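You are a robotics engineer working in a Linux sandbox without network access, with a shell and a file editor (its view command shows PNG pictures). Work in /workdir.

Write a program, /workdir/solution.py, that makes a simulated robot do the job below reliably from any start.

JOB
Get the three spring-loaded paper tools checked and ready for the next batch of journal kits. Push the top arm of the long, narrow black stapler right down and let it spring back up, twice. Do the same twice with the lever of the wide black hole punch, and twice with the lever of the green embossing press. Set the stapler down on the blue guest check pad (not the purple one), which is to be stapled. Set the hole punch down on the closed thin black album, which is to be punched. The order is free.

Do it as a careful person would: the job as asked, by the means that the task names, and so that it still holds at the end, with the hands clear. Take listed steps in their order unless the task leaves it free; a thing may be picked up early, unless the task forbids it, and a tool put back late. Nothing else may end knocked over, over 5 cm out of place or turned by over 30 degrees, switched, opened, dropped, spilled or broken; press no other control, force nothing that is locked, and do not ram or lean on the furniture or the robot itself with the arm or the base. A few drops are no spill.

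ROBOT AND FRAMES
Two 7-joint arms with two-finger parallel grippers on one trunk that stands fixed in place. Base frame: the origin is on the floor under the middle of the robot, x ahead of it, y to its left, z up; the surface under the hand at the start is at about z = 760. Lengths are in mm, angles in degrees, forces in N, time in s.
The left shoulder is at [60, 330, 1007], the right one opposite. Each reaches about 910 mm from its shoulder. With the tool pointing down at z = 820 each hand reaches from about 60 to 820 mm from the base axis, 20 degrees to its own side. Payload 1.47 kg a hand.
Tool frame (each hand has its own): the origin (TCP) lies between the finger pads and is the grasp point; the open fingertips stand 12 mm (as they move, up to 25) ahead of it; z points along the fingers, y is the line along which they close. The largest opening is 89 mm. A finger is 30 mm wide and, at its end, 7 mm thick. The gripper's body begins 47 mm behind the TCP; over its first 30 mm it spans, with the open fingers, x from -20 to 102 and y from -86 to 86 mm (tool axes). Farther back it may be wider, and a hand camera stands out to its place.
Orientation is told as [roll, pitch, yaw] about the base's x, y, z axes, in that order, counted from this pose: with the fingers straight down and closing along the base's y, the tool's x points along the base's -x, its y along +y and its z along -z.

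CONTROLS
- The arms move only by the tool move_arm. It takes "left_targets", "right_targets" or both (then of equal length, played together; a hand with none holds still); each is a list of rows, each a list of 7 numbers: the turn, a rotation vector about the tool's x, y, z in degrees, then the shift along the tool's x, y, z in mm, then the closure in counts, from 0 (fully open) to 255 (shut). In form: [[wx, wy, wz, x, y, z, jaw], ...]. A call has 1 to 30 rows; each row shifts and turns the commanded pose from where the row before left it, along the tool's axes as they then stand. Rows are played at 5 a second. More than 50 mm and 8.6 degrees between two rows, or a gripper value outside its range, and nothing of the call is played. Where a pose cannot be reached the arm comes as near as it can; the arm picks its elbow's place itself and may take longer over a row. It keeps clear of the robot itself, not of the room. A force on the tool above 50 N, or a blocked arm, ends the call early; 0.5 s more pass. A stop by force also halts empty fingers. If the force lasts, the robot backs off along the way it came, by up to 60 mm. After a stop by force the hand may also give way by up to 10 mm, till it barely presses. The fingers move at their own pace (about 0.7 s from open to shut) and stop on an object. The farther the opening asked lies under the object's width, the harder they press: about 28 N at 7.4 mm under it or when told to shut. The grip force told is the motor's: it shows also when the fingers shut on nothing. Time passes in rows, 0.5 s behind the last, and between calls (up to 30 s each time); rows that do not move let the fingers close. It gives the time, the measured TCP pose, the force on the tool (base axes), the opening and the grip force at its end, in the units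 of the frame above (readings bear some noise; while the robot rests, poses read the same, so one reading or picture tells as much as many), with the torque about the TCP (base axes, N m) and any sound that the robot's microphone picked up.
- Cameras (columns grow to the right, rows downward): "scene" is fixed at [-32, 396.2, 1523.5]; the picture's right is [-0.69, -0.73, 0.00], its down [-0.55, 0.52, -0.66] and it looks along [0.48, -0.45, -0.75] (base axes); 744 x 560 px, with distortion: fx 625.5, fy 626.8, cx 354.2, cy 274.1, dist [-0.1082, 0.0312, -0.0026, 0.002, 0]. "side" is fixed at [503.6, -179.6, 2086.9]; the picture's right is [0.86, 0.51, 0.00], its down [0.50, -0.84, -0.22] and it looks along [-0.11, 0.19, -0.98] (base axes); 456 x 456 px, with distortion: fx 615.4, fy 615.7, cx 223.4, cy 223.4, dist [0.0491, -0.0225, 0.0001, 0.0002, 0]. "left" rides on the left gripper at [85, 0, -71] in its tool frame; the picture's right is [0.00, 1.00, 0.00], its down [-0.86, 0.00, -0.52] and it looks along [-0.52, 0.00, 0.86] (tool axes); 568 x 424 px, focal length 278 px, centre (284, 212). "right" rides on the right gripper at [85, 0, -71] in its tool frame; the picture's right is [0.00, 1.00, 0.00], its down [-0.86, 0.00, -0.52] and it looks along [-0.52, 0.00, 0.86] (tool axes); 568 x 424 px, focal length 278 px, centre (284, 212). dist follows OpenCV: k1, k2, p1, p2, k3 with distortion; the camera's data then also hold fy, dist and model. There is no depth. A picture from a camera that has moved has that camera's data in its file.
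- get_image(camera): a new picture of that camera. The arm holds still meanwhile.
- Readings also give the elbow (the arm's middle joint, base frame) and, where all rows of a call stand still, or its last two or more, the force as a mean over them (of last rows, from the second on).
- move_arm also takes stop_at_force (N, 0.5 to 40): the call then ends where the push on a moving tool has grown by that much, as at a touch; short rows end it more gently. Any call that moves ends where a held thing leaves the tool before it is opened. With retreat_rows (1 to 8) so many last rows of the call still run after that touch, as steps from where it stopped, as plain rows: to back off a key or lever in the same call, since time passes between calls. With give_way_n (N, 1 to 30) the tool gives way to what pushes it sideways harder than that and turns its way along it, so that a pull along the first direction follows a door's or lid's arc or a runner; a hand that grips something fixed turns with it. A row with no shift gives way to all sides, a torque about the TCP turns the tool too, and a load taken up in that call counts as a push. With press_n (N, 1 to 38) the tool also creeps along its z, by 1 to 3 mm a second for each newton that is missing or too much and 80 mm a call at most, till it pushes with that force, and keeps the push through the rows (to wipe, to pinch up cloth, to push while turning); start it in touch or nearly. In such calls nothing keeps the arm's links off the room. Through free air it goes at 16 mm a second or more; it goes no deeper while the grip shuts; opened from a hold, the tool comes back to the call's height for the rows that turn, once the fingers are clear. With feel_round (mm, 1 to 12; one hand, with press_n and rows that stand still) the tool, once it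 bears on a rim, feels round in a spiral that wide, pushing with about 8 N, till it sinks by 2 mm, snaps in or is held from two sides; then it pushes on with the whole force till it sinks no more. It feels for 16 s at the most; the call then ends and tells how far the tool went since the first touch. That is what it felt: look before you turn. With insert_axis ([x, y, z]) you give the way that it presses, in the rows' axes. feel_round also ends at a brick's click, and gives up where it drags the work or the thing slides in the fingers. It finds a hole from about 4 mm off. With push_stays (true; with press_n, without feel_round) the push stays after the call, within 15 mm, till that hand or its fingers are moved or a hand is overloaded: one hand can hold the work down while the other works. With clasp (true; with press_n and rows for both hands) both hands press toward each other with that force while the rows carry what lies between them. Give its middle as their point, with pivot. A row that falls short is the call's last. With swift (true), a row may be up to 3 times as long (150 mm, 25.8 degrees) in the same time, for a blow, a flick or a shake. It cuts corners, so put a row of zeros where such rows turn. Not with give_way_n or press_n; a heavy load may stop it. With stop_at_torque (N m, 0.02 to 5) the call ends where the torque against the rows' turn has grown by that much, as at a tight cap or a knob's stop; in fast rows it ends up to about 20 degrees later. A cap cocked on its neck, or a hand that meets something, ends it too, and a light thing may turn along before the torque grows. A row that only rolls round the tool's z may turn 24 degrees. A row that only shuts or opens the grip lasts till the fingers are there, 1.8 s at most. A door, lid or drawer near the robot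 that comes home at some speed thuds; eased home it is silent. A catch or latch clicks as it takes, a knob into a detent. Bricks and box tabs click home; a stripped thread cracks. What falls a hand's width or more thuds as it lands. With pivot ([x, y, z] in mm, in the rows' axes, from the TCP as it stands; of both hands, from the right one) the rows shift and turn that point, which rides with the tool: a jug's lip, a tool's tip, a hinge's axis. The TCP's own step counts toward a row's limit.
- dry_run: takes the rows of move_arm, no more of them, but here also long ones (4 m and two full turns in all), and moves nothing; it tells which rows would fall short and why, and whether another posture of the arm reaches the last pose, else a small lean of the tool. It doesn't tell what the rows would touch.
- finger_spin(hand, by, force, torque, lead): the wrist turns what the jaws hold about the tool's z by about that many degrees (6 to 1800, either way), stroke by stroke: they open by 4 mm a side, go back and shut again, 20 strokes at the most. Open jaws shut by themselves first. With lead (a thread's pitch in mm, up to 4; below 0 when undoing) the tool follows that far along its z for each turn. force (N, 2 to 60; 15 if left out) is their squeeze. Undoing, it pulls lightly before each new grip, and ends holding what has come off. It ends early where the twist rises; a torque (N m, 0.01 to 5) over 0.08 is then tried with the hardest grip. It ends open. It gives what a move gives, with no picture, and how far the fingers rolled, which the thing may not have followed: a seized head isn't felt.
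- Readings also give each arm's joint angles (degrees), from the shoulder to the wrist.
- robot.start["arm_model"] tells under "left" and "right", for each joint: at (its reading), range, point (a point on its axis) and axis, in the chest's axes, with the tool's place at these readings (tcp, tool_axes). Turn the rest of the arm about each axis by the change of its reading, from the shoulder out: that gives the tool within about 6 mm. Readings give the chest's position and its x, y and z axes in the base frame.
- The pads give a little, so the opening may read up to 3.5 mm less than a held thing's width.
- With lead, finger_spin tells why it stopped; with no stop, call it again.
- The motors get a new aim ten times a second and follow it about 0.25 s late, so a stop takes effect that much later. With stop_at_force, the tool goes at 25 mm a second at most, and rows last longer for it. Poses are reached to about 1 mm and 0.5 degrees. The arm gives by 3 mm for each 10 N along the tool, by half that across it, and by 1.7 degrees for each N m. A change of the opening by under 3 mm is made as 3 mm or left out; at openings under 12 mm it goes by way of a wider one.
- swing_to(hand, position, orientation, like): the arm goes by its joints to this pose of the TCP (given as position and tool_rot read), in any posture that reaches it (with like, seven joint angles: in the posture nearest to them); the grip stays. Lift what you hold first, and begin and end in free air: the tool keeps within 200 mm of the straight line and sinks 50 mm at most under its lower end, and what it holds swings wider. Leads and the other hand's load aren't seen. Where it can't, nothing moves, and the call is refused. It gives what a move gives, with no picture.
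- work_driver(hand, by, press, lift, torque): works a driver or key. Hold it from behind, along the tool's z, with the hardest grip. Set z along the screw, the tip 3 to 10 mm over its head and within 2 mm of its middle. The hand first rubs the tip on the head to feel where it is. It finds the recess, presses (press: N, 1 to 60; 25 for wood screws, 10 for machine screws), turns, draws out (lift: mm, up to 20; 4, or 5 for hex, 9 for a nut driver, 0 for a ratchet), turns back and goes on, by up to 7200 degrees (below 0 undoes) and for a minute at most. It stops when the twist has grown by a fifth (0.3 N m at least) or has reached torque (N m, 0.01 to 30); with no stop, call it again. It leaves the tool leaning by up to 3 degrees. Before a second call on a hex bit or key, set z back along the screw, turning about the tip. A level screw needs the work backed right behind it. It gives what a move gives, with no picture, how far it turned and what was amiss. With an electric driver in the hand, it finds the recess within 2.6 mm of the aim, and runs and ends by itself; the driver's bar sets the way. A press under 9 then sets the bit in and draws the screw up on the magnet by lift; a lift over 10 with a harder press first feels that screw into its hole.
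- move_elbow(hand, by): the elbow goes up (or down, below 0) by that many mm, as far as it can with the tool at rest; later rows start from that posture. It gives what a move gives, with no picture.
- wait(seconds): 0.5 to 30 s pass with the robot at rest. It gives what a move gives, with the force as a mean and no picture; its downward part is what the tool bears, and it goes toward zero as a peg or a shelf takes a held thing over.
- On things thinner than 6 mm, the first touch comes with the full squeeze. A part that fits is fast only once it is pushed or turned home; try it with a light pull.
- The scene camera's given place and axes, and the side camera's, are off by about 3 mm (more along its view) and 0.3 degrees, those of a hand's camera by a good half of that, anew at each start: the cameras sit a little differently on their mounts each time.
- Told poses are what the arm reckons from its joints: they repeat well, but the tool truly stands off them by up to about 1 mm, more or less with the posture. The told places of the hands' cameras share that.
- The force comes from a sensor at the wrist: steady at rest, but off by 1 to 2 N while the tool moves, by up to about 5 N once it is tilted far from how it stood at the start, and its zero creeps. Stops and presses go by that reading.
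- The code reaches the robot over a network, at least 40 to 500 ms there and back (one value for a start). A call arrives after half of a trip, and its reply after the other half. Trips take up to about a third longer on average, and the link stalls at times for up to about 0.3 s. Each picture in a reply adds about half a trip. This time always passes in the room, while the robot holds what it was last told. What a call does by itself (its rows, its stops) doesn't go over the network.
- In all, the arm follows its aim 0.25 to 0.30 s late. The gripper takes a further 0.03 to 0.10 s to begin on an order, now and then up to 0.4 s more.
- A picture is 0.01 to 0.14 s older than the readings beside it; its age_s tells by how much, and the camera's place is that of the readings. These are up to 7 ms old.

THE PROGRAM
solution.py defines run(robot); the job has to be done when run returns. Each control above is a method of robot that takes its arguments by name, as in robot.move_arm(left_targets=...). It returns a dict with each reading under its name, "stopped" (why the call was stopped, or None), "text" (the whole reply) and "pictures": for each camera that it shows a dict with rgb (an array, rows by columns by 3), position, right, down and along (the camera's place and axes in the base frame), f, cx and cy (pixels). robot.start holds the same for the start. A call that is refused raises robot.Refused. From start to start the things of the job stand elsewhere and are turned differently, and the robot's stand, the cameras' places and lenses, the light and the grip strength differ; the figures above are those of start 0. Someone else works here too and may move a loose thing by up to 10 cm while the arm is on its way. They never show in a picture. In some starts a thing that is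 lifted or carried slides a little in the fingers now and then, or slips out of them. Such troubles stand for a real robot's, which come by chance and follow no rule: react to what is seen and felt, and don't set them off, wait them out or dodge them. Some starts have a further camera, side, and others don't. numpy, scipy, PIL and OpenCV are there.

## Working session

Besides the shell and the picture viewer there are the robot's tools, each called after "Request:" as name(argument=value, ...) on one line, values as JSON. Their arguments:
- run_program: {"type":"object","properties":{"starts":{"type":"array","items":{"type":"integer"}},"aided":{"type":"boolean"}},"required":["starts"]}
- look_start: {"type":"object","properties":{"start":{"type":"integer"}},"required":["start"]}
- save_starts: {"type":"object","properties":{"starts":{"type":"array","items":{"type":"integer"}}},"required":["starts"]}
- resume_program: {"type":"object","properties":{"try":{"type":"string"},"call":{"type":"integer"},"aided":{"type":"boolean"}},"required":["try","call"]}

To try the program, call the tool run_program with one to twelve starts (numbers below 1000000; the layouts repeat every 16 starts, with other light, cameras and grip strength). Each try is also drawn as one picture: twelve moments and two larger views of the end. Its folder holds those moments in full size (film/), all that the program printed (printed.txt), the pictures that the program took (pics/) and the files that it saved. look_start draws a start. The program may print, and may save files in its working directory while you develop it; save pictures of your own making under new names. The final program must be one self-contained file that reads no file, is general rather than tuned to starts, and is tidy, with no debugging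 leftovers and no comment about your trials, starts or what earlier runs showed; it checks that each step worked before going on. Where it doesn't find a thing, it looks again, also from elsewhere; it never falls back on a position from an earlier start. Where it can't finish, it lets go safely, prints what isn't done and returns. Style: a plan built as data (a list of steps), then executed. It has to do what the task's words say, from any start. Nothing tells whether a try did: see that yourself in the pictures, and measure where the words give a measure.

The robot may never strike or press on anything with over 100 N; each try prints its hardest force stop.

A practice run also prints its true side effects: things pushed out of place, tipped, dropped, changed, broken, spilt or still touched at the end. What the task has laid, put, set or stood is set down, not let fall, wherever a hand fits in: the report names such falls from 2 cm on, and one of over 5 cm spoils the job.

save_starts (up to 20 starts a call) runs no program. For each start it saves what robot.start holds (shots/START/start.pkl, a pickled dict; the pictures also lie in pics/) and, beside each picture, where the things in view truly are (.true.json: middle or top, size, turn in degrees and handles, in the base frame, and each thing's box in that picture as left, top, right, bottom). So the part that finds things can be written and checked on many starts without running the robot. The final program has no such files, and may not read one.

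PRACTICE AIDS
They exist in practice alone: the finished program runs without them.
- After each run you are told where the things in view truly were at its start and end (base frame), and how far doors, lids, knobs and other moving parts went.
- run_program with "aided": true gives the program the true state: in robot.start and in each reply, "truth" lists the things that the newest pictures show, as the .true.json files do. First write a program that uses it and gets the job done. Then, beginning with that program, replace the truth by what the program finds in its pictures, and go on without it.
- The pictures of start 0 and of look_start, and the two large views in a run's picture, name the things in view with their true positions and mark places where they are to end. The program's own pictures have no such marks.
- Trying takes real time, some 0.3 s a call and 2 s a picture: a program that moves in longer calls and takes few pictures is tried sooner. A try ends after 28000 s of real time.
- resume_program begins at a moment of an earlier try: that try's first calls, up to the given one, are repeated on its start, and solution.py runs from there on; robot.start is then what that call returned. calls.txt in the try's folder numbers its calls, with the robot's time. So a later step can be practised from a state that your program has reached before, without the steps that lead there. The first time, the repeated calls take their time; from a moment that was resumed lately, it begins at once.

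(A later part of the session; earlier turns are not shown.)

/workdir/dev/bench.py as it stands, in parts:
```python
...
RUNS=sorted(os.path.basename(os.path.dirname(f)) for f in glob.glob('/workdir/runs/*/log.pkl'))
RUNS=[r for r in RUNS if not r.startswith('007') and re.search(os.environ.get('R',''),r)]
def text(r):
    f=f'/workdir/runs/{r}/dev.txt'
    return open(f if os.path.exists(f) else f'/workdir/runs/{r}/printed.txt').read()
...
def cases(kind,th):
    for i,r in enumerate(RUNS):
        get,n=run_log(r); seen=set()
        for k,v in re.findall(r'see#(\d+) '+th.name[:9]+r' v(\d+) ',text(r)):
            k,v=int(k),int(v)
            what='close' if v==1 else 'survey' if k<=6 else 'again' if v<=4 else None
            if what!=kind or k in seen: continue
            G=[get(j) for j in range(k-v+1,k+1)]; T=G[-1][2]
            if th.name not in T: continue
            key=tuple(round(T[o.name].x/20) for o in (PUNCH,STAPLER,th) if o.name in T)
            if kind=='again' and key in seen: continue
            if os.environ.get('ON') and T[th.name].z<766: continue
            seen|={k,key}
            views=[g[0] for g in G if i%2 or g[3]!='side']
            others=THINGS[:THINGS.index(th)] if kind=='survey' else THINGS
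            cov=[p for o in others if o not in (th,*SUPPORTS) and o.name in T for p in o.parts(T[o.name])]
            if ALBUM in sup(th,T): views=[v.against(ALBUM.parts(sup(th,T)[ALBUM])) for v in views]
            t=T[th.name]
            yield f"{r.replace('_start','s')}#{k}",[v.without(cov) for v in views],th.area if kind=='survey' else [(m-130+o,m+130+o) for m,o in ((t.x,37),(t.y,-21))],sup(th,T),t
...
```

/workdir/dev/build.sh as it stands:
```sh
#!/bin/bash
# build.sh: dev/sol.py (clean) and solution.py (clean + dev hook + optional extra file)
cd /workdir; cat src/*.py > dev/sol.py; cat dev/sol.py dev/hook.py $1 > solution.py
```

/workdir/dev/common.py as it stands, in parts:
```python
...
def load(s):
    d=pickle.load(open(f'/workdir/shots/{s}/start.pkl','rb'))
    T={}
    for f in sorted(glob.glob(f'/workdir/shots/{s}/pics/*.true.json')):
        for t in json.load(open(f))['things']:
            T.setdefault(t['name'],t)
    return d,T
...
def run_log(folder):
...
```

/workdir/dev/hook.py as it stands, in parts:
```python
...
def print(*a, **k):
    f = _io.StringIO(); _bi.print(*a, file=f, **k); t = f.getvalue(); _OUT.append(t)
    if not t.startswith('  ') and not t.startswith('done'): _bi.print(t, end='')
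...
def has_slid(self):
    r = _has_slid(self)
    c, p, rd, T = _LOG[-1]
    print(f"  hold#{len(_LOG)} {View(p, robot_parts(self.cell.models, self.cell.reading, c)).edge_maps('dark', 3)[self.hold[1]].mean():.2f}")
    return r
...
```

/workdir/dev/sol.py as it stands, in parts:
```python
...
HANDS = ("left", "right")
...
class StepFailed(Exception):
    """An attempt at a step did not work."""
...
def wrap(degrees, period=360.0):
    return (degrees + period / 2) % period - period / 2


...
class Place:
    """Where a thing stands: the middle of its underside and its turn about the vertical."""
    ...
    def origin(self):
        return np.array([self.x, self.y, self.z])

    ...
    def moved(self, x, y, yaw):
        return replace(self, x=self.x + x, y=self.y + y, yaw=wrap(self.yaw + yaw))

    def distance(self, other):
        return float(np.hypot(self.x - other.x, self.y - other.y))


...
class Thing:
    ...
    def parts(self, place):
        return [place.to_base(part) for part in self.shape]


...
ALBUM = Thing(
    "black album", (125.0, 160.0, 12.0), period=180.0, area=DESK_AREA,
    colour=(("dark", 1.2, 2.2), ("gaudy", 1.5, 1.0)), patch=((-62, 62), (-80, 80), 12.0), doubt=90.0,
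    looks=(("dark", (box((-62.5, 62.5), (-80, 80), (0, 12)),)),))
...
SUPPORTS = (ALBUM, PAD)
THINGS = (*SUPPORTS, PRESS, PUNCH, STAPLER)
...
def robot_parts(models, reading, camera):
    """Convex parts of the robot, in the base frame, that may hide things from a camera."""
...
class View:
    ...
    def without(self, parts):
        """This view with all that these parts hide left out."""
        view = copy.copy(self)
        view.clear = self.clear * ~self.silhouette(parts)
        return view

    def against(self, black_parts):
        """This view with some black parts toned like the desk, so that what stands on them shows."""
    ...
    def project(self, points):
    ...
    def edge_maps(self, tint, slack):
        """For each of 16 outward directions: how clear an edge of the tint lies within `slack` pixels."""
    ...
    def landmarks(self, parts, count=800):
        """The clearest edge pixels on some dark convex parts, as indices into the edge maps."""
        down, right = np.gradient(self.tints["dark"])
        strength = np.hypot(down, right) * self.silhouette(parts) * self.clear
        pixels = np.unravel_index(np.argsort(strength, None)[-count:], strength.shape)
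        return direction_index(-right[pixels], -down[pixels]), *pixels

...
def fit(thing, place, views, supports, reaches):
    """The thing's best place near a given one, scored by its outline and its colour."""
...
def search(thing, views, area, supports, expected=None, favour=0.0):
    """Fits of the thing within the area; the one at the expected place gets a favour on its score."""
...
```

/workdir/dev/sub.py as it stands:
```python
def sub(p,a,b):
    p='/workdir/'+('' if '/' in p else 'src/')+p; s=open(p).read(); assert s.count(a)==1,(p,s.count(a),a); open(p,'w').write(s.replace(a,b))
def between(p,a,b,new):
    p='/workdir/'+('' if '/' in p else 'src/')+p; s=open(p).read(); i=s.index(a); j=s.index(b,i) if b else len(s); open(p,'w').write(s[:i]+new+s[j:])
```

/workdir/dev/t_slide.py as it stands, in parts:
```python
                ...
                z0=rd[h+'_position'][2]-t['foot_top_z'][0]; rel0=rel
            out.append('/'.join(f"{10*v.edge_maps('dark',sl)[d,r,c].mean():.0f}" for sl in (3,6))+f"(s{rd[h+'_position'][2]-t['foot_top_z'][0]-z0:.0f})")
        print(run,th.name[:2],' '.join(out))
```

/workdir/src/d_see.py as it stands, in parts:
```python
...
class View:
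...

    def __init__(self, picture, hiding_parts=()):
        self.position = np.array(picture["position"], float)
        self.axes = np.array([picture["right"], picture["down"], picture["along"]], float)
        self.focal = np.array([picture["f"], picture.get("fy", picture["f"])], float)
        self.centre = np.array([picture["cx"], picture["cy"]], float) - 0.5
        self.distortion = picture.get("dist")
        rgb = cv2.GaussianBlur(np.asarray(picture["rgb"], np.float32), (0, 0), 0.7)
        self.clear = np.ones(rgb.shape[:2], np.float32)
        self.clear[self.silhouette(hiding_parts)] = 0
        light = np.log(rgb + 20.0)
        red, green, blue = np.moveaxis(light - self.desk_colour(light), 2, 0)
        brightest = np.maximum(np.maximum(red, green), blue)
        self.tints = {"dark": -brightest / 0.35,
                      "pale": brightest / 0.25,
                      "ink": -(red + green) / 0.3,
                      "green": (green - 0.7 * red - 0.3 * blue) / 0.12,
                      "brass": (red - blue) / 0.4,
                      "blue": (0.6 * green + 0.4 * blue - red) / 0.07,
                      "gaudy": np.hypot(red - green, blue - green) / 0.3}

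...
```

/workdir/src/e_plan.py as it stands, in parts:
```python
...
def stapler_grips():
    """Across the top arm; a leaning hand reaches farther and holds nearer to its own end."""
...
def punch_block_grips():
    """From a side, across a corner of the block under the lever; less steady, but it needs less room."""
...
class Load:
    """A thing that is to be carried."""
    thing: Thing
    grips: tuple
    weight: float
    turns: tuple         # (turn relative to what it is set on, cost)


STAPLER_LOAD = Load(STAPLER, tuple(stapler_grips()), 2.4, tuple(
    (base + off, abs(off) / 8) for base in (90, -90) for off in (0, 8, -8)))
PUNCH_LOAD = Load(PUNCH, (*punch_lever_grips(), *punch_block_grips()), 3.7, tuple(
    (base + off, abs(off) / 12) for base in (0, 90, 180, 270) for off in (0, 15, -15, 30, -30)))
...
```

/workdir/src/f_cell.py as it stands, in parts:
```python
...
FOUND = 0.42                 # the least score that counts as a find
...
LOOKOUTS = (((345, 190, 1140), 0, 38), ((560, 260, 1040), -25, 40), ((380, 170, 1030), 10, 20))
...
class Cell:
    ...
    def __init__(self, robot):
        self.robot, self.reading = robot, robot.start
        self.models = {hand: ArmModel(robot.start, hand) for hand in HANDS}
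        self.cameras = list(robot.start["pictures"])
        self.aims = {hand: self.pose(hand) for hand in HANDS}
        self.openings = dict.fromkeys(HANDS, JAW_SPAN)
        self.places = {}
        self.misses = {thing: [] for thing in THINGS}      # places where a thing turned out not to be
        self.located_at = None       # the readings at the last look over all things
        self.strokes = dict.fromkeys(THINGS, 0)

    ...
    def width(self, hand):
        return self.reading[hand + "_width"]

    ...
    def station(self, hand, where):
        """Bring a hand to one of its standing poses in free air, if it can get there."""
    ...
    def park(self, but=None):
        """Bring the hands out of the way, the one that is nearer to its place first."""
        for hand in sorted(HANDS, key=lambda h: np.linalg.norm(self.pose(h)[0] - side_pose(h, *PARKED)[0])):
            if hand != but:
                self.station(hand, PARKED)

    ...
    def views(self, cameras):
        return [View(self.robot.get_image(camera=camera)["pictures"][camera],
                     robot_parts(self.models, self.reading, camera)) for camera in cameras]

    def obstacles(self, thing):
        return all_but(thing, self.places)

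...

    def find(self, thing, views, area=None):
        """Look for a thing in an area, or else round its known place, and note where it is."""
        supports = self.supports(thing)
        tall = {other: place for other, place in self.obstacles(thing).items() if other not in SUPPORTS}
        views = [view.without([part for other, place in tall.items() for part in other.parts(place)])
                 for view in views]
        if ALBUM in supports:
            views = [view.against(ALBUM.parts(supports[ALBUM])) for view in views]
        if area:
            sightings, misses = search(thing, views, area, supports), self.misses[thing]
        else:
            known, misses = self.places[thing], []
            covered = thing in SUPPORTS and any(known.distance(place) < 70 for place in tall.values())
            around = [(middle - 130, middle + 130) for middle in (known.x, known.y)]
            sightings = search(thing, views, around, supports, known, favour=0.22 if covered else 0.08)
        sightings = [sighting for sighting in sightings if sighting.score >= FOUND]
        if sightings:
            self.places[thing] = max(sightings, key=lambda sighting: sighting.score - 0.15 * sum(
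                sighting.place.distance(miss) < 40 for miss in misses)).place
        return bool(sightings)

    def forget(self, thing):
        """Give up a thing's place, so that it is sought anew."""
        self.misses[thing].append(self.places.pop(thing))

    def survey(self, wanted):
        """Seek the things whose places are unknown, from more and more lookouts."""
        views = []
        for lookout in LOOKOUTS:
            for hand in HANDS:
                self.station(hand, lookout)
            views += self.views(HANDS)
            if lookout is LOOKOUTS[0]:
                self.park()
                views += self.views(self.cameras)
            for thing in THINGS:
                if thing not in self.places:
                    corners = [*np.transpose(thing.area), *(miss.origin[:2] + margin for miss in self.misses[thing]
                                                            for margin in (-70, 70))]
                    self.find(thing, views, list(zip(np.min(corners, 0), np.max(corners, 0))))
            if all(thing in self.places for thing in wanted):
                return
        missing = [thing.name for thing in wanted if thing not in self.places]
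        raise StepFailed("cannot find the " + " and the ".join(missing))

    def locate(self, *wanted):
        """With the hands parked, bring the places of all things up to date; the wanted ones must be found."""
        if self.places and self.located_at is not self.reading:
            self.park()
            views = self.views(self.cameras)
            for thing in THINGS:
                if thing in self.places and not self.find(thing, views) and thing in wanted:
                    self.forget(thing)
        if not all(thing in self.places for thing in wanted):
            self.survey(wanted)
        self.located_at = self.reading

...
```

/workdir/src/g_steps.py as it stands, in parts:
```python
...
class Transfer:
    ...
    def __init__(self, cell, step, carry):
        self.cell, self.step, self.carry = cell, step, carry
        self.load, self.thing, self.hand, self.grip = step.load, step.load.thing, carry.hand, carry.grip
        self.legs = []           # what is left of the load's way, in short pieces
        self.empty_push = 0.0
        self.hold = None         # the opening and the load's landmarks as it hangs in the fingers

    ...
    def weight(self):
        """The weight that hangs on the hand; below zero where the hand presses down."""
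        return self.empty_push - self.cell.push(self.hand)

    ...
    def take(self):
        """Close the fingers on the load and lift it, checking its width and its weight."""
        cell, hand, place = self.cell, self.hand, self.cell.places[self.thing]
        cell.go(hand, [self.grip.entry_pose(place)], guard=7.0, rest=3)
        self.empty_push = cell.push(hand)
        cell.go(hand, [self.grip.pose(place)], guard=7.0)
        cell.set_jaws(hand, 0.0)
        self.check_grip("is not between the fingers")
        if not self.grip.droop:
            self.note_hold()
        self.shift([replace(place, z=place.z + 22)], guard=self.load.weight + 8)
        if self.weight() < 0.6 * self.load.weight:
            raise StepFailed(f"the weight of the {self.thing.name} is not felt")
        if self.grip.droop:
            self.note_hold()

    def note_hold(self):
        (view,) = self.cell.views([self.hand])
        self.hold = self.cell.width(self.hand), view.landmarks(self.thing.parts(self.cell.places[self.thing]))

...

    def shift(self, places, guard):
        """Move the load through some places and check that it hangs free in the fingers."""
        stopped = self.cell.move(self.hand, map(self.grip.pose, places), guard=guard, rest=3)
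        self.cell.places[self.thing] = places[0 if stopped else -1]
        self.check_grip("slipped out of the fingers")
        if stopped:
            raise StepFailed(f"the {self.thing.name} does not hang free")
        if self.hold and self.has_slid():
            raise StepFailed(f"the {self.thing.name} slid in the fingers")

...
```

```bash
cd /workdir; grep -B14 "hold#35" runs/016_start49/dev.txt | cut -c1-200; grep -B8 "hold#22" runs/016_start61/dev.txt | cut -c1-200; grep -A14 "see#28 stapler" runs/016_start61/dev.txt | cut -c1-400 | head -4;  grep -A8 "203.2 swing" runs/016_start61/dev.txt | cut -c1-200; grep -n "stapler" runs/016_start61/calls.txt | head; python dev/t_pinch.py 016 | cut -c1-200
```

```text
   183.3 move_ r n=4 p=[ 466.  -207.9  851.1] F=[ 0.8  0.3 -4.3] T=[-0.11, 0.09, -0.09] w=9.1    | ho [ 501. -195.  804.] y-74 t1 f784
  hold#26 0.80
   186.2 move_ r n=5 p=[ 483.5 -206.4  861.1] F=[ 0.8  0.3 -3.9] T=[-0.09, 0.14, -0.09] w=9.1    | ho [ 518. -194.  814.] y-75 t1 f794
  hold#27 0.80
   189.3 move_ r n=5 p=[ 518.  -203.5  861.1] F=[ 0.8  0.3 -4.1] T=[-0.09, 0.11, -0.1] w=9.1    | ho [ 553. -193.  814.] y-77 t1 f794
  hold#28 0.80
   192.6 move_ r n=5 p=[ 553.  -200.3  860.7] F=[ 0.9  0.4 -3.9] T=[-0.07, 0.15, -0.12] w=9.1    | ho [ 589. -191.  814.] y-80 t1 f794
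  hold#29 0.80
   195.8 move_ r n=5 p=[ 587.9 -197.1  861. ] F=[ 0.8  0.5 -3.7] T=[-0.06, 0.15, -0.12] w=9.1    | ho [ 623. -189.  814.] y-82 t1 f794
  hold#30 0.80
   199.0 move_ r n=5 p=[ 621.9 -194.5  860.4] F=[ 0.7  0.5 -3.6] T=[-0.05, 0.17, -0.12] w=9.1    | ho [ 658. -188.  813.] y-84 t1 f793
  hold#31 0.79
  see#34 black alb v3 (780,-183,760,88) 1.05/0.55 err 4.4,0.9,0.4
   204.0 move_ r n=5 p=[ 656.8 -191.7  860.9] F=[ 0.8  0.5 -3.6] T=[-0.03, 0.2, -0.13] w=9.1    | ho [ 697. -187.  812.] y-92 t1 f792
  hold#35 0.44
   141.8 move_ l n=3 p=[489.  154.1 909.4] F=[0.2 0.1 0. ] T=[-0.01, 0.04, -0.02] w=71.7   
  see#19 stapler v1 (507,138,760,141) 0.75/0.60 err -3.0,-0.0,1.2
   144.3 move_ l n=2 p=[488.2 154.3 868.9] F=[0.  0.3 0. ] T=[-0.04, 0.01, -0.02] w=71.7    | st [510. 138. 776.] y140 t0 f760
  see#20 stapler v1 (507,139,760,141) 0.81/0.64 err -2.7,0.7,1.2
   145.9 move_ l n=4 p=[488.2 154.3 869.1] F=[-0.1  0.4  0.1] T=[-0.04, 0.01, -0.02] w=71.7    | st [510. 138. 776.] y140 t0 f760
   149.3 move_ l n=2 p=[504.6 140.8 803.7] F=[0.  0.4 0.1] T=[-0.06, 0.01, -0.02] w=71.7    | st [510. 138. 776.] y140 t0 f760
   150.9 move_ l n=3 p=[504.8 141.1 804.6] F=[-0.9  1.1  0.2] T=[-0.13, -0.06, -0.03] w=35.2    | st [510. 138. 776.] y141 t1 f760
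   153.0 move_ l n=4 p=[504.4 141.1 825.8] F=[-0.3  0.3 -2.3] T=[-0.05, -0.03, -0.01] w=35.5    | st [511. 135. 784.] y141 t0 f767
  hold#22 0.30
  see#28 stapler v1 (508,137,760,142) 0.81/0.64 err -2.6,0.9,1.4
   183.3 move_ l n=4 p=[489.7 151.7 869.4] F=[-0.1  0.5  0.3] T=[-0.06, 0.02, -0.03] w=72.0    | st [511. 136. 776.] y141 t0 f760
   186.7 move_ l n=2 p=[504.8 140.9 812.4] F=[-0.3  1.3  0.3] T=[-0.05, -0.03, -0.03] w=71.7  stopped in row 2 (left hand): the force on the tool changed by as much as was asked; the commanded pose now lies on the row's line, as far along as the tool got  | st [470.  80. 776.] y169 t0 f760
   190.9 move_ l n=3 p=[482.6 157.1 896.2] F=[-0.1  0.4 -0.2] T=[-0.07, -0.01, -0.02] w=72.0   
   203.2 swing l n=0 p=[436.5  85.7 980.7] F=[-0.2  0.3  0. ] T=[-0.03, -0.02, -0.04] w=89.0 [  21.   -4.   30.  126.  136.  -33. -107.]  
   204.6 move_ l n=3 p=[436.2  85.7 979.7] F=[-0.3  0.4  0. ] T=[-0.04, -0.03, -0.04] w=72.0   
  see#32 stapler v1 (466,79,760,169) 0.86/0.72 err -4.2,-1.2,-0.1
   206.2 move_ l n=3 p=[432.1  86.  908.7] F=[0.  0.4 0. ] T=[-0.05, 0.0, -0.05] w=72.0   
  see#33 stapler v1 (465,79,760,168) 0.74/0.64 err -4.8,-1.1,-1.2
   208.6 move_ l n=1 p=[431.7  86.3 870.3] F=[-0.2  0.2 -0.2] T=[-0.03, -0.02, -0.02] w=72.0    | st [470.  80. 776.] y169 t0 f760
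  see#34 stapler v1 (466,79,760,168) 0.78/0.64 err -4.0,-1.4,-0.7
   210.3 move_ l n=4 p=[431.6  86.2 870.4] F=[-0.2  0.3 -0.1] T=[-0.04, -0.03, -0.02] w=72.0    | st [470.  80. 776.] y169 t0 f760
   213.6 move_ l n=2 p=[451.3  82.7 805.2] F=[-0.2  0.4 -0.3] T=[-0.05, -0.04, -0.04] w=72.0    | st [470.  80. 776.] y169 t0 f760
016_start49 ho r w9.1..9.6 tilt 111111111111 Fclose [ 2.9 -0.2 -1.7] side 2.9 0.80/0.68 2.7,-1.5,-4.0 | 0.38/0.09 -0.8,-3.5,1.3 | 0.85/0.65 1.9,-2.2,-1.4 | 0.70/0.33 -0.8,-0.2,0.1
016_start49 ho r w9.1..9.1 tilt 9911111110 Fclose [-1.6  1.   0.5] side 1.0 0.16/0.07 -5.8,-2.1,0.4 | 0.45/0.29 3.1,-7.6,-6.5 | 0.43/0.14 2.9,-4.7,-2.5 | 0.43/0.30 1.5,-0.9,2.3
016_start49 st l w35.6..35.6 tilt 12211211333311 Fclose [ 0.1 -0.3  0.3] side 0.7 0.71/0.64 3.1,0.3,1.4 | 0.71/0.58 3.1,0.7,0.4 | 0.83/0.64 2.9,1.1,1.0
016_start50 st l w35.2..35.2 tilt 111111111111111111 Fclose [0.  0.3 0.5] side 0.9 0.97/0.88 -1.1,0.0,0.8 | 0.92/0.76 -1.2,-0.8,0.8 | 0.94/0.80 -1.0,-0.4,0.5
016_start50 st l w35.2..35.2 tilt 11122222 Fclose [0.1 0.3 0.8] side 0.6 1.01/0.92 -0.9,-2.6,0.2 | 0.97/0.86 -0.5,-3.4,-0.1 | 0.96/0.86 -1.3,-2.7,-0.1
016_start50 ho r w9.2..9.2 tilt 111111111111111111110 Fclose [-0.1  0.1  0.2] side 2.4 0.66/0.25 0.1,-1.0,0.3 | 0.56/0.46 0.6,-0.3,-1.7 | 0.39/0.17 2.8,-1.6,-0.9 | 0.68/0.31 1.9,-0.5,0.3
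016_start56 st l w35.2..35.2 tilt 100000000000000000 Fclose [2.6 1.1 2.3] side 0.5 0.90/0.78 -1.3,-1.5,-0.2 | 0.80/0.64 -1.4,-1.1,-0.2 | 0.87/0.64 -1.7,-0.8,-0.2
016_start56 ho l w9.3..9.3 tilt 100111111000111110 Fclose [0.4 0.2 0.7] side 1.9 1.01/0.29 -1.2,4.7,0.1 | 0.90/0.57 -0.0,3.0,-0.7 | 0.68/0.36 0.3,4.0,-2.0
016_start57 st l w35.1..35.1 tilt 111222222211222211 Fclose [-0.4  0.2  0.9] side 0.9 0.97/0.84 2.9,1.9,0.4 | 0.92/0.71 2.9,2.7,0.4 | 0.92/0.63 3.2,3.1,0.4
016_start57 ho r w9.3..9.3 tilt 1111111111111111110 Fclose [ 0.1 -0.2 -0.1] side 2.5 0.96/0.41 2.0,-1.8,0.1 | 0.88/0.45 1.6,-2.8,-0.8 | 0.79/0.60 2.3,-2.1,0.7
016_start58 st l w35.1..35.1 tilt 0111111111111111111 Fclose [0.1 0.  0. ] side 0.6 0.97/0.88 -0.8,2.0,0.1 | 0.80/0.67 -0.8,2.7,0.1 | 0.85/0.70 -0.5,3.1,0.1
016_start58 ho r w9.7..9.7 tilt 0110111111111111100 Fclose [ 0.3 -0.2  0.2] side 1.7 0.37/0.20 5.3,-3.8,-1.6 | 0.63/0.31 -3.0,-0.1,-0.4 | 0.74/0.27 6.1,-4.5,-1.8 | 0.50/0.18 2.5,-6.3,-5.7
016_start59 st l w35.1..35.1 tilt 01111111101000000001 Fclose [0.6 0.4 0.5] side 0.3 0.89/0.80 -0.2,-0.4,0.5 | 0.89/0.77 -0.6,0.5,-0.1 | 0.89/0.77 -0.9,0.6,-0.0
016_start59 ho l w9.1..9.1 tilt 111111111111110 Fclose [0.2 0.  0.2] side 2.6 0.83/0.35 -1.1,0.0,2.6 | 0.74/0.48 -1.3,-0.6,3.9 | 0.56/0.55 35.1,29.3,-2.2 | 0.61/0.45 0.5,-2.0,0.8
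016_start60 st l w35.2..35.2 tilt 2222222211211111111 Fclose [-0.1 -0.7 -0.1] side 0.6 0.95/0.83 -4.9,-2.3,-0.3 | 0.83/0.70 -4.8,-3.0,0.4 | 0.86/0.68 -4.4,-2.9,-0.6
016_start60 ho r w9.2..9.2 tilt 111111111111100 Fclose [0.2 0.2 0. ] side 1.5 0.95/0.18 0.3,-0.1,-0.0 | 0.86/0.38 -0.0,-1.0,-0.9 | 0.38/0.03 1.1,-0.5,0.3 | 0.71/0.34 -1.4,-1.0,-0.8
016_start61 st l w35.2..35.5 tilt 101000 Fclose [-0.9  0.7  0.1] side 1.1 0.84/0.70 -2.6,-0.2,0.8 | 0.75/0.60 -3.0,-0.0,1.2 | 0.81/0.64 -2.7,0.7,1.2
016_start61 st l w35.2..35.2 tilt 1111111111111111 Fclose [-0.2  0.   0.2] side 0.8 0.86/0.72 -4.2,-1.2,-0.1 | 0.74/0.64 -4.8,-1.1,-1.2 | 0.78/0.64 -4.0,-1.4,-0.7
016_start61 ho l w44.5..44.5 tilt 04444444444221 Fclose [-0.1 -0.2  0.1] side 2.4 0.67/0.44 0.2,-3.2,0.6 | 0.64/0.34 -2.1,-2.6,0.6 | 0.74/0.28 -2.6,-1.9,0.8
016_start62 st l w35.3..35.3 tilt 1111111111111111111111100 Fclose [0.2 0.5 1. ] side 0.9 0.86/0.78 -0.6,-1.2,0.2 | 0.72/0.67 0.2,-1.9,0.7 | 0.76/0.73 0.5,-1.2,-0.8
016_start62 ho l w9.7..9.4 tilt 00111111111111111100 Fclose [ 0.1 -0.2 -0.1] side 2.0 0.99/0.40 5.6,4.9,0.7 | 0.97/0.64 5.0,3.5,0.1 | 0.73/0.63 5.0,4.4,-0.8
016_start63 st l w35.2..35.2 tilt 00000000000000 Fclose [0.4 0.3 1. ] side 0.4 0.93/0.84 1.0,-1.1,-0.9 | 0.91/0.86 0.7,-0.8,-0.8 | 0.89/0.81 0.8,-0.7,-0.8
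016_start63 ho r w9.2..9.2 tilt 1111111111111100 Fclose [ 0.1 -0.3  0.1] side 1.6 0.93/0.37 -2.1,-0.5,0.3 | 0.91/0.47 -1.6,-1.7,0.3 | 0.97/0.49 -0.9,-1.4,-0.1
016_start64 ho l w9.1..9.1 tilt 1111111111111111110 Fclose [ 0.  -0.1  0.1] side 2.1 0.70/0.39 1.8,-1.2,-1.2 | 0.80/0.58 0.1,-0.3,-0.2 | 0.65/0.61 10.1,-2.7,-1.0
016_start64 st l w35.3..35.3 tilt 00000000000111100 Fclose [-0.3 -0.2  0.3] side 0.9 0.98/0.86 -1.6,-0.7,0.6 | 0.90/0.73 -1.6,-1.0,-0.2 | 0.98/0.76 -2.4,-0.7,0.6
016_start65 st l w35.5..35.5 tilt 011144434443100 Fclose [ 0.5 -0.1 -0.1] side 0.8 0.91/0.80 -1.5,0.5,0.3 | 0.76/0.64 -1.7,-0.0,0.8 | 0.92/0.67 -2.2,0.4,1.1
016_start65 ho r w9.5..9.5 tilt 01111111111111100 Fclose [0.  0.  0.5] side 1.0 0.16/0.00 -4.7,4.2,1.4 | 0.78/0.67 -4.0,5.7,-0.1 | 0.44/0.21 -5.0,4.9,-0.5 | 0.55/0.32 0.5,4.2,-0.1
```

```bash
cd /workdir/dev && cat > t_cal.py <<'E'
import sys,re,time
from bench import *
def prep(th,views,places):
    s={} if th in SUPPORTS else {o:places[o] for o in SUPPORTS if o in places}
    cov=[p for o,pl in places.items() if o not in (th,*SUPPORTS) for p in o.parts(pl)]
    views=[v.without(cov) for v in views]
    if ALBUM in s: views=[v.against(ALBUM.parts(s[ALBUM])) for v in views]
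    return views,s
R=[]
for r in RUNS:
    get,n=run_log(r); txt=text(r); places={}
    for th in THINGS:
        m=re.search(r'see#(\d+) '+th.name[:9]+r' v(\d+) \(([-\d]+),([-\d]+),([-\d]+),([-\d]+)\)',txt)
        k=int(m[1]); places[th]=Place(*map(float,m.groups()[2:]))
    G=[get(j) for j in range(1,k+1)]
    off={}
    for v,_,_,c in G:
        if c in HANDS: continue
        o=[]
        for th,pl in places.items():
            vs,s=prep(th,[v],places); q=fit(th,pl,vs,s,(9.,3.,1.2)); o.append(v.project(q.place.origin)-v.project(pl.origin))
        off[c]=np.median(o,0)
    ks=sorted(set((int(a),int(b)) for a,b in re.findall(r'see#(\d+) embossing v([34]) ',txt)))[-1:]
    line=''
    for k,nv in ks:
        G=[get(j) for j in range(k-nv+1,k+1)]; G=[g for g in G if g[3]!='side']; T=G[-1][2]
        tp={th:(replace(T[th.name],z=760+th.rests_at) if th in SUPPORTS else T[th.name]) for th in THINGS if th.name in T}
        row=[]
        for cal in (0,1):
            for g in G:
                if cal and g[3] in off: g[0].centre=g[0].centre+off[g[3]]
            for th in THINGS:
                vs,s=prep(th,[g[0] for g in G],tp); q=fit(th,tp[th].moved(2,-2,1),vs,s,(8.,3.,1.2))
                row.append((q.score,q.place.distance(tp[th]),abs(wrap(q.place.yaw-tp[th].yaw))))
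        row=np.array(row).reshape(2,5,3); R.append(row)
        print(r,{c:o.round(1).tolist() for c,o in off.items()},row[0,:,0].round(2),row[1,:,0].round(2),row[0,:,1].round(),row[1,:,1].round(),flush=True)
R=np.array(R); np.set_printoptions(precision=2,suppress=True)
print('mean',R.mean(0).transpose(2,0,1)); print('min score',R[...,0].min(0)); print('max err',R[...,1].max(0),R[...,2].max(0))
E
R='01[46]' OMP_NUM_THREADS=1 python t_cal.py
```

```text
014_start43 {'scene': [1.5, 1.2], 'side': [1.4, 0.9]} [0.94 0.37 0.71 0.61 0.8 ] [0.96 0.36 0.75 0.61 0.83] [3. 3. 1. 2. 3.] [1. 1. 1. 1. 1.]
014_start45 {'scene': [-0.1, -0.6], 'side': [1.0, -0.2]} [0.97 0.26 0.68 0.57 0.78] [0.97 0.2  0.68 0.57 0.8 ] [2. 3. 1. 0. 2.] [2. 1. 1. 1. 2.]
014_start46 {'scene': [0.9, 0.9], 'side': [-0.5, 1.5]} [0.94 0.42 0.62 0.59 0.79] [0.86 0.43 0.65 0.57 0.78] [3. 3. 3. 4. 3.] [1. 2. 1. 3. 1.]
014_start47 {'scene': [-0.3, 0.8], 'side': [2.4, 0.4]} [0.97 0.46 0.73 0.76 0.9 ] [0.98 0.48 0.73 0.76 0.91] [2. 3. 2. 1. 1.] [1. 2. 2. 1. 1.]
014_start48 {'scene': [0.3, -0.6], 'side': [-0.4, -1.0]} [0.94 0.35 0.78 0.5  0.74] [0.94 0.35 0.77 0.51 0.74] [1. 0. 1. 4. 1.] [1. 0. 2. 4. 2.]
014_start49 {'scene': [-0.8, 1.6], 'side': [0.1, -1.2]} [0.76 0.22 0.67 0.63 0.8 ] [0.8  0.23 0.69 0.64 0.82] [4. 7. 3. 6. 5.] [2. 2. 2. 4. 2.]
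014_start50 {'scene': [-2.3, -5.3], 'side': [0.9, -0.7]} [0.79 0.35 0.52 0.47 0.67] [0.82 0.36 0.75 0.46 0.91] [14.  6.  4. 13. 11.] [5. 2. 3. 4. 3.]
014_start51 {'scene': [-0.7, -1.3], 'side': [0.1, -1.1]} [0.84 0.38 0.64 0.4  0.81] [0.89 0.39 0.67 0.43 0.84] [3. 4. 1. 1. 3.] [2. 1. 1. 3. 0.]
014_start52 {'scene': [3.2, 2.5], 'side': [-0.7, 0.2]} [0.86 0.46 0.57 0.62 0.81] [0.95 0.43 0.76 0.71 0.87] [4. 6. 3. 7. 7.] [1. 2. 2. 1. 0.]
014_start53 {'scene': [2.2, 2.4], 'side': [0.0, 0.1]} [0.88 0.34 0.48 0.59 0.83] [0.97 0.45 0.64 0.64 0.93] [2. 4. 3. 7. 2.] [2. 0. 2. 1. 1.]
014_start54 {'scene': [-0.7, -0.6], 'side': [-1.3, -0.8]} [0.91 0.35 0.48 0.41 0.69] [0.9  0.36 0.49 0.42 0.73] [6. 9. 7. 4. 4.] [4. 9. 5. 3. 3.]
014_start55 {'scene': [-0.1, -2.4], 'side': [0.0, -0.3]} [0.95 0.25 0.64 0.49 0.73] [0.97 0.27 0.64 0.53 0.83] [4. 2. 1. 3. 4.] [3. 0. 2. 2. 1.]
016_start49 {'scene': [-0.7, 1.4]} [0.77 0.31 0.66 0.56 0.79] [0.81 0.27 0.68 0.55 0.81] [4. 7. 3. 5. 5.] [3. 4. 2. 4. 3.]
016_start50 {'scene': [-3.1, -5.0]} [0.82 0.34 0.52 0.47 0.63] [0.91 0.39 0.74 0.55 0.89] [14.  5.  4. 12. 11.] [7. 3. 3. 5. 3.]
016_start56 {'scene': [-1.6, 2.6]} [0.93 0.18 0.6  0.53 0.81] [0.93 0.42 0.65 0.57 0.89] [6. 9. 6. 8. 7.] [2. 3. 2. 4. 3.]
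016_start57 {'scene': [1.3, -0.4]} [0.79 0.43 0.74 0.57 0.88] [0.77 0.35 0.79 0.6  0.91] [2. 3. 1. 5. 3.] [1. 3. 1. 3. 2.]
016_start58 {'scene': [1.6, -1.1]} [0.84 0.45 0.72 0.56 0.8 ] [0.91 0.42 0.76 0.59 0.85] [4. 9. 2. 5. 5.] [1. 0. 1. 2. 2.]
016_start59 {'scene': [0.0, 1.9]} [0.89 0.48 0.66 0.66 0.91] [0.86 0.53 0.71 0.62 0.93] [4. 5. 2. 2. 4.] [1. 1. 2. 1. 2.]
016_start60 {'scene': [1.0, -0.4]} [0.93 0.4  0.69 0.6  0.92] [0.94 0.37 0.7  0.62 0.91] [3. 2. 3. 3. 2.] [2. 1. 2. 3. 2.]
016_start61 {'scene': [-0.6, 0.4]} [0.98 0.37 0.78 0.62 0.87] [0.98 0.35 0.79 0.63 0.88] [1. 3. 2. 2. 2.] [2. 2. 3. 2. 2.]
016_start62 {'scene': [-5.3, -2.7]} [0.66 0.33 0.58 0.5  0.67] [0.82 0.74 0.69 0.55 0.93] [7. 8. 2. 6. 4.] [2. 2. 3. 4. 3.]
016_start63 {'scene': [-1.0, -1.3]} [0.86 0.36 0.74 0.51 0.87] [0.95 0.4  0.77 0.57 0.89] [3. 2. 1. 2. 1.] [1. 2. 1. 2. 1.]
016_start64 {'scene': [-1.9, -0.8]} [0.77 0.32 0.63 0.5  0.89] [0.82 0.43 0.69 0.55 0.89] [3. 4. 2. 3. 2.] [1. 2. 1. 1. 0.]
016_start65 {'scene': [1.5, 3.6]} [0.7  0.25 0.54 0.52 0.77] [0.82 0.25 0.76 0.56 0.93] [3. 4. 6. 4. 2.] [3. 3. 3. 1. 3.]
mean [[[0.86 0.35 0.64 0.55 0.8 ]
  [0.9  0.38 0.71 0.58 0.86]]

 [[4.23 4.58 2.75 4.65 3.98]
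  [2.21 2.02 1.98 2.51 1.77]]

 [[0.72 2.1  0.53 1.05 0.65]
  [0.66 0.97 0.39 1.01 0.63]]]
min score [[0.66 0.18 0.48 0.4  0.63]
 [0.77 0.2  0.49 0.42 0.73]]
max err [[13.64  9.    6.86 12.69 11.34]
 [ 7.08  8.89  4.91  4.81  3.4 ]] [[1.75 9.55 2.25 5.75 1.75]
 [3.   9.55 1.   7.25 1.75]]
```

```bash
cd /workdir/dev && python - <<'E'
from sub import *
sub('d_see.py','''    def __init__(self, picture, hiding_parts=()):
        self.position''','''    def __init__(self, picture, hiding_parts=(), offset=0.0):
        self.position''')
sub('d_see.py','''[picture["cx"], picture["cy"]], float) - 0.5''','''[picture["cx"], picture["cy"]], float) - 0.5 + offset''')
sub('f_cell.py','''        self.aims = {hand''','''        self.offsets = {}            # pixels by which each fixed camera's picture lies off
        self.aims = {hand''')
sub('f_cell.py','''                     robot_parts(self.models, self.reading, camera)) for camera in cameras]''','''                     robot_parts(self.models, self.reading, camera), self.offsets.get(camera, 0.0))
                for camera in cameras]''')
between('f_cell.py','    def find(self','        if area:','''    def tall_things(self, but):
        return {thing: place for thing, place in self.obstacles(but).items() if thing not in SUPPORTS}

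    def cleared(self, thing, view):
        """A view made ready for seeking a thing: other tall things masked, the album toned down."""
        view = view.without([part for other, place in self.tall_things(thing).items() for part in other.parts(place)])
        return view.against(ALBUM.parts(self.places[ALBUM])) if ALBUM in self.supports(thing) else view

    def find(self, thing, views, area=None):
        """Look for a thing in an area, or else round its known place, and note where it is."""
        supports, views = self.supports(thing), [self.cleared(thing, view) for view in views]
''')
sub('f_cell.py','''any(known.distance(place) < 70 for place in tall.values())''','''any(known.distance(place) < 70 for place in self.tall_things(thing).values())''')
between('f_cell.py','    def survey(self','    def locate(self','''    def offset(self, view):
        """By how many pixels a view shows the things off their known places."""
        shown = [fit(thing, place, [self.cleared(thing, view)], self.supports(thing), (9.0, 3.0, 1.2)).place
                 for thing, place in self.places.items()]
        return np.median([view.project(seen.origin) - view.project(known.origin)
                          for seen, known in zip(shown, self.places.values())], 0)

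    def survey(self, wanted):
        """Seek the things whose places are unknown, from more and more lookouts."""
        views, parked = [], {}
        for lookout in LOOKOUTS:
            for hand in HANDS:
                self.station(hand, lookout)
            views += self.views(HANDS)
            if not parked:
                self.park()
                parked = dict(zip(self.cameras, self.views(self.cameras)))
            for thing in THINGS:
                if thing not in self.places:
                    corners = [*np.transpose(thing.area), *(miss.origin[:2] + margin for miss in self.misses[thing]
                                                            for margin in (-70, 70))]
                    self.find(thing, [*views, *parked.values()], list(zip(np.min(corners, 0), np.max(corners, 0))))
            if not self.offsets and len(self.places) > 2:
                self.offsets = {camera: self.offset(view) for camera, view in parked.items() if camera not in HANDS}
            if all(thing in self.places for thing in wanted):
                return
        missing = [thing.name for thing in wanted if thing not in self.places]
        raise StepFailed("cannot find the " + " and the ".join(missing))

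''')
E
./build.sh; sed -i 's/for sl in (3,6))/for sl in (3,5,7,9))/' t_slide.py;  OMP_NUM_THREADS=1 python t_slide.py 016_start49 015_start50 016_start61 015_start45| sed 's#8/8/8/8#.#g'; cd ..; for d in runs/016*; do echo $d $(grep "blue gues" $d/dev.txt | awk '{print $6}' ); done
```

```text
016_start49 ho .(s0) .(s0) .(s0) .(s0) .(s-0) .(s0) .(s1) .(s1) 4/5/6/7(s2)
016_start49 ho .(s0) 7/7/8/8(s1) 6/7/7/7(s-2) 6/7/7/7(s-1) 7/7/7/7(s-2) 7/7/7/7(s-2)
016_start49 st .(s0) .(s-0) .(s0) .(s1) .(s-0) .(s1) .(s1) .(s0) .(s0) .(s3) .(s4) .(s4)
015_start50 st .(s0) .(s1) .(s1) .(s1) .(s0) .(s1) .(s0) .(s0) .(s5) .(s5) .(s5) .(s5) .(s5) .(s5) .(s5)
right
015_start50 ho .(s0) .(s0) .(s-0) .(s-0) .(s0) .(s-0) .(s0) .(s1) .(s0) .(s0) .(s0) .(s0) .(s0) .(s0) .(s1) .(s1) .(s1) .(s-0) 2/4/4/5(s33)
016_start61 st .(s0) 3/7/7/7(s14)
016_start61 st .(s0) .(s0) .(s0) .(s0) .(s1) .(s1) .(s0) .(s1) .(s-0) .(s0) .(s1) .(s1) .(s0) .(s0)
016_start61 ho .(s0) .(s-0) .(s1) .(s0) .(s1) .(s0) .(s0) .(s1) .(s-0) .(s1) 7/8/8/8(s1) 7/8/8/8(s1)
015_start45 st .(s0) .(s1) .(s0) .(s-0) .(s-0) .(s-0) .(s-0) .(s-0) .(s0) .(s1) .(s0) .(s0) .(s0)
015_start45 ho .(s0) 5/7/7/8(s12) 6/7/7/8(s11) 6/7/7/8(s11) 6/7/7/8(s11) 5/7/7/8(s12) 5/6/7/7(s12) 5/6/7/7(s12) 5/6/7/7(s11) 6/7/7/8(s11) 6/7/8/8(s11) 5/7/8/8(s12) 5/7/8/8(s12)
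runs/016_start49 0.65/0.50 0.78/0.55 0.78/0.55 0.82/0.58 0.84/0.65 0.64/0.33 0.76/0.46 the
runs/016_start50 0.59/0.43 0.67/0.45 0.68/0.54 0.80/0.63 0.83/0.36 blue 0.61/0.39 0.80/0.33 0.84/0.33 the
runs/016_start56 0.71/0.53 0.84/0.59 0.79/0.57 0.47/0.19 0.74/0.32 0.96/0.32 the
runs/016_start57 0.78/0.60 0.92/0.67 0.90/0.66 0.57/0.33 0.78/0.36 0.77/0.45 the
runs/016_start58 0.68/0.51 0.83/0.55 0.84/0.66 0.92/0.59 0.86/0.46 0.85/0.39 the
runs/016_start59 0.75/0.57 0.86/0.61 0.88/0.58 0.55/0.37 0.95/0.43 0.93/0.35 the
runs/016_start60 0.78/0.60 0.90/0.61 0.81/0.62 0.62/0.33 0.97/0.44 0.93/0.46 the
runs/016_start61 0.69/0.52 0.76/0.51 blue 0.77/0.50 blue 0.76/0.50 0.77/0.54 0.75/0.36 0.85/0.34 0.87/0.38 the
runs/016_start62 0.66/0.49 0.76/0.49 0.79/0.65 0.68/0.32 0.55/0.28 0.62/0.36 0.58/0.31 the
runs/016_start63 0.79/0.60 0.89/0.60 0.88/0.68 0.51/0.46 0.80/0.37 0.95/0.37 the
runs/016_start64 0.75/0.56 0.88/0.59 0.87/0.56 0.80/0.67 0.54/0.36 1.01/0.38 the
runs/016_start65 0.63/0.47 0.80/0.54 0.71/0.55 0.54/0.24 1.08/0.41 0.69/0.33 the
```

```bash
cd /workdir/dev && python - <<'E'
from sub import *
sub('e_plan.py','''    weight: float
    turns''','''    weight: float
    play: int            # pixels by which it may shift in the hand's picture and still hang well
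    turns''')
sub('e_plan.py','''tuple(stapler_grips()), 2.4, tuple(''','''tuple(stapler_grips()), weight=2.4, play=3, turns=tuple(''')
sub('e_plan.py','''*punch_block_grips()), 3.7, tuple(''','''*punch_block_grips()), weight=3.7, play=8, turns=tuple(''')
between('g_steps.py','        if not self.grip.droop:\n            self.note_hold()','    def shift(','''        (view,) = cell.views([hand])
        self.hold = cell.width(hand), view.landmarks(self.thing.parts(place))
        self.shift([replace(place, z=place.z + 22)], guard=self.load.weight + 8)
        if self.weight() < 0.6 * self.load.weight:
            raise StepFailed(f"the weight of the {self.thing.name} is not felt")

    def has_slid(self):
        """Whether the load now hangs otherwise, by the opening or by its edges in the hand's picture."""
        (width, landmarks), (view,) = self.hold, self.cell.views([self.hand])
        in_place = view.edge_maps("dark", self.load.play)[landmarks].mean()
        return abs(self.cell.width(self.hand) - width) > 0.9 or in_place < 0.58

''')
sub('g_steps.py','if self.hold and self.has_slid():','if self.has_slid():')
sub('g_steps.py',"landmarks as it hangs in the fingers","landmarks when the fingers had shut")
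sub('dev/hook.py',"edge_maps('dark', 3)","edge_maps('dark', self.load.play)")
between('f_cell.py','        if area:\n','    def forget(','''        covered = False
        if area:
            sightings, misses = search(thing, views, area, supports), self.misses[thing]
        else:
            known, misses = self.places[thing], []
            covered = thing in SUPPORTS and any(known.distance(top) < 70 for top in self.tall_things(thing).values())
            around = [(middle - 130, middle + 130) for middle in (known.x, known.y)]
            sightings = search(thing, views, around, supports, known, favour=0.22 if covered else 0.08)
        sightings = [sighting for sighting in sightings if sighting.score >= FOUND]
        if sightings:
            self.places[thing] = max(sightings, key=lambda sighting: sighting.score - 0.15 * sum(
                sighting.place.distance(miss) < 40 for miss in misses)).place
        return bool(sightings) or covered

''')
E
./build.sh; cd ..; python - <<'E'
import re,glob,numpy as np
# width range while held, for block grips
for f in sorted(glob.glob('runs/*/dev.txt')):
    w=[(float(m[1])) for m in re.finditer(r'move_ [lr] .* w=(4[0-9]\.\d)',open(f).read())]
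    if w: print(f[5:16],w[0],min(w),max(w),end=' | ')
E
```

```text
009_start19 44.4 43.9 44.4 | 009_start20 44.3 44.3 44.3 | 009_start21 44.7 44.1 44.7 | 009_start24 44.4 44.0 44.4 | 009_start27 44.4 44.4 44.4 | 009_start30 44.9 44.4 44.9 | 010_start38 44.4 44.0 44.4 | 010_start41 44.4 44.4 44.4 | 010_start44 44.1 44.1 44.1 | 011_start36 44.5 44.1 44.5 | 011_start37 44.5 44.1 44.5 | 011_start39 44.1 44.1 44.8 | 011_start40 44.4 44.0 44.4 | 011_start42 44.0 44.0 44.0 | 011_start44 44.1 44.1 44.1 | 014_start45 44.9 44.4 44.9 | 015_start45 44.9 44.4 44.9 | 016_start61 44.5 44.5 44.5 | 
```

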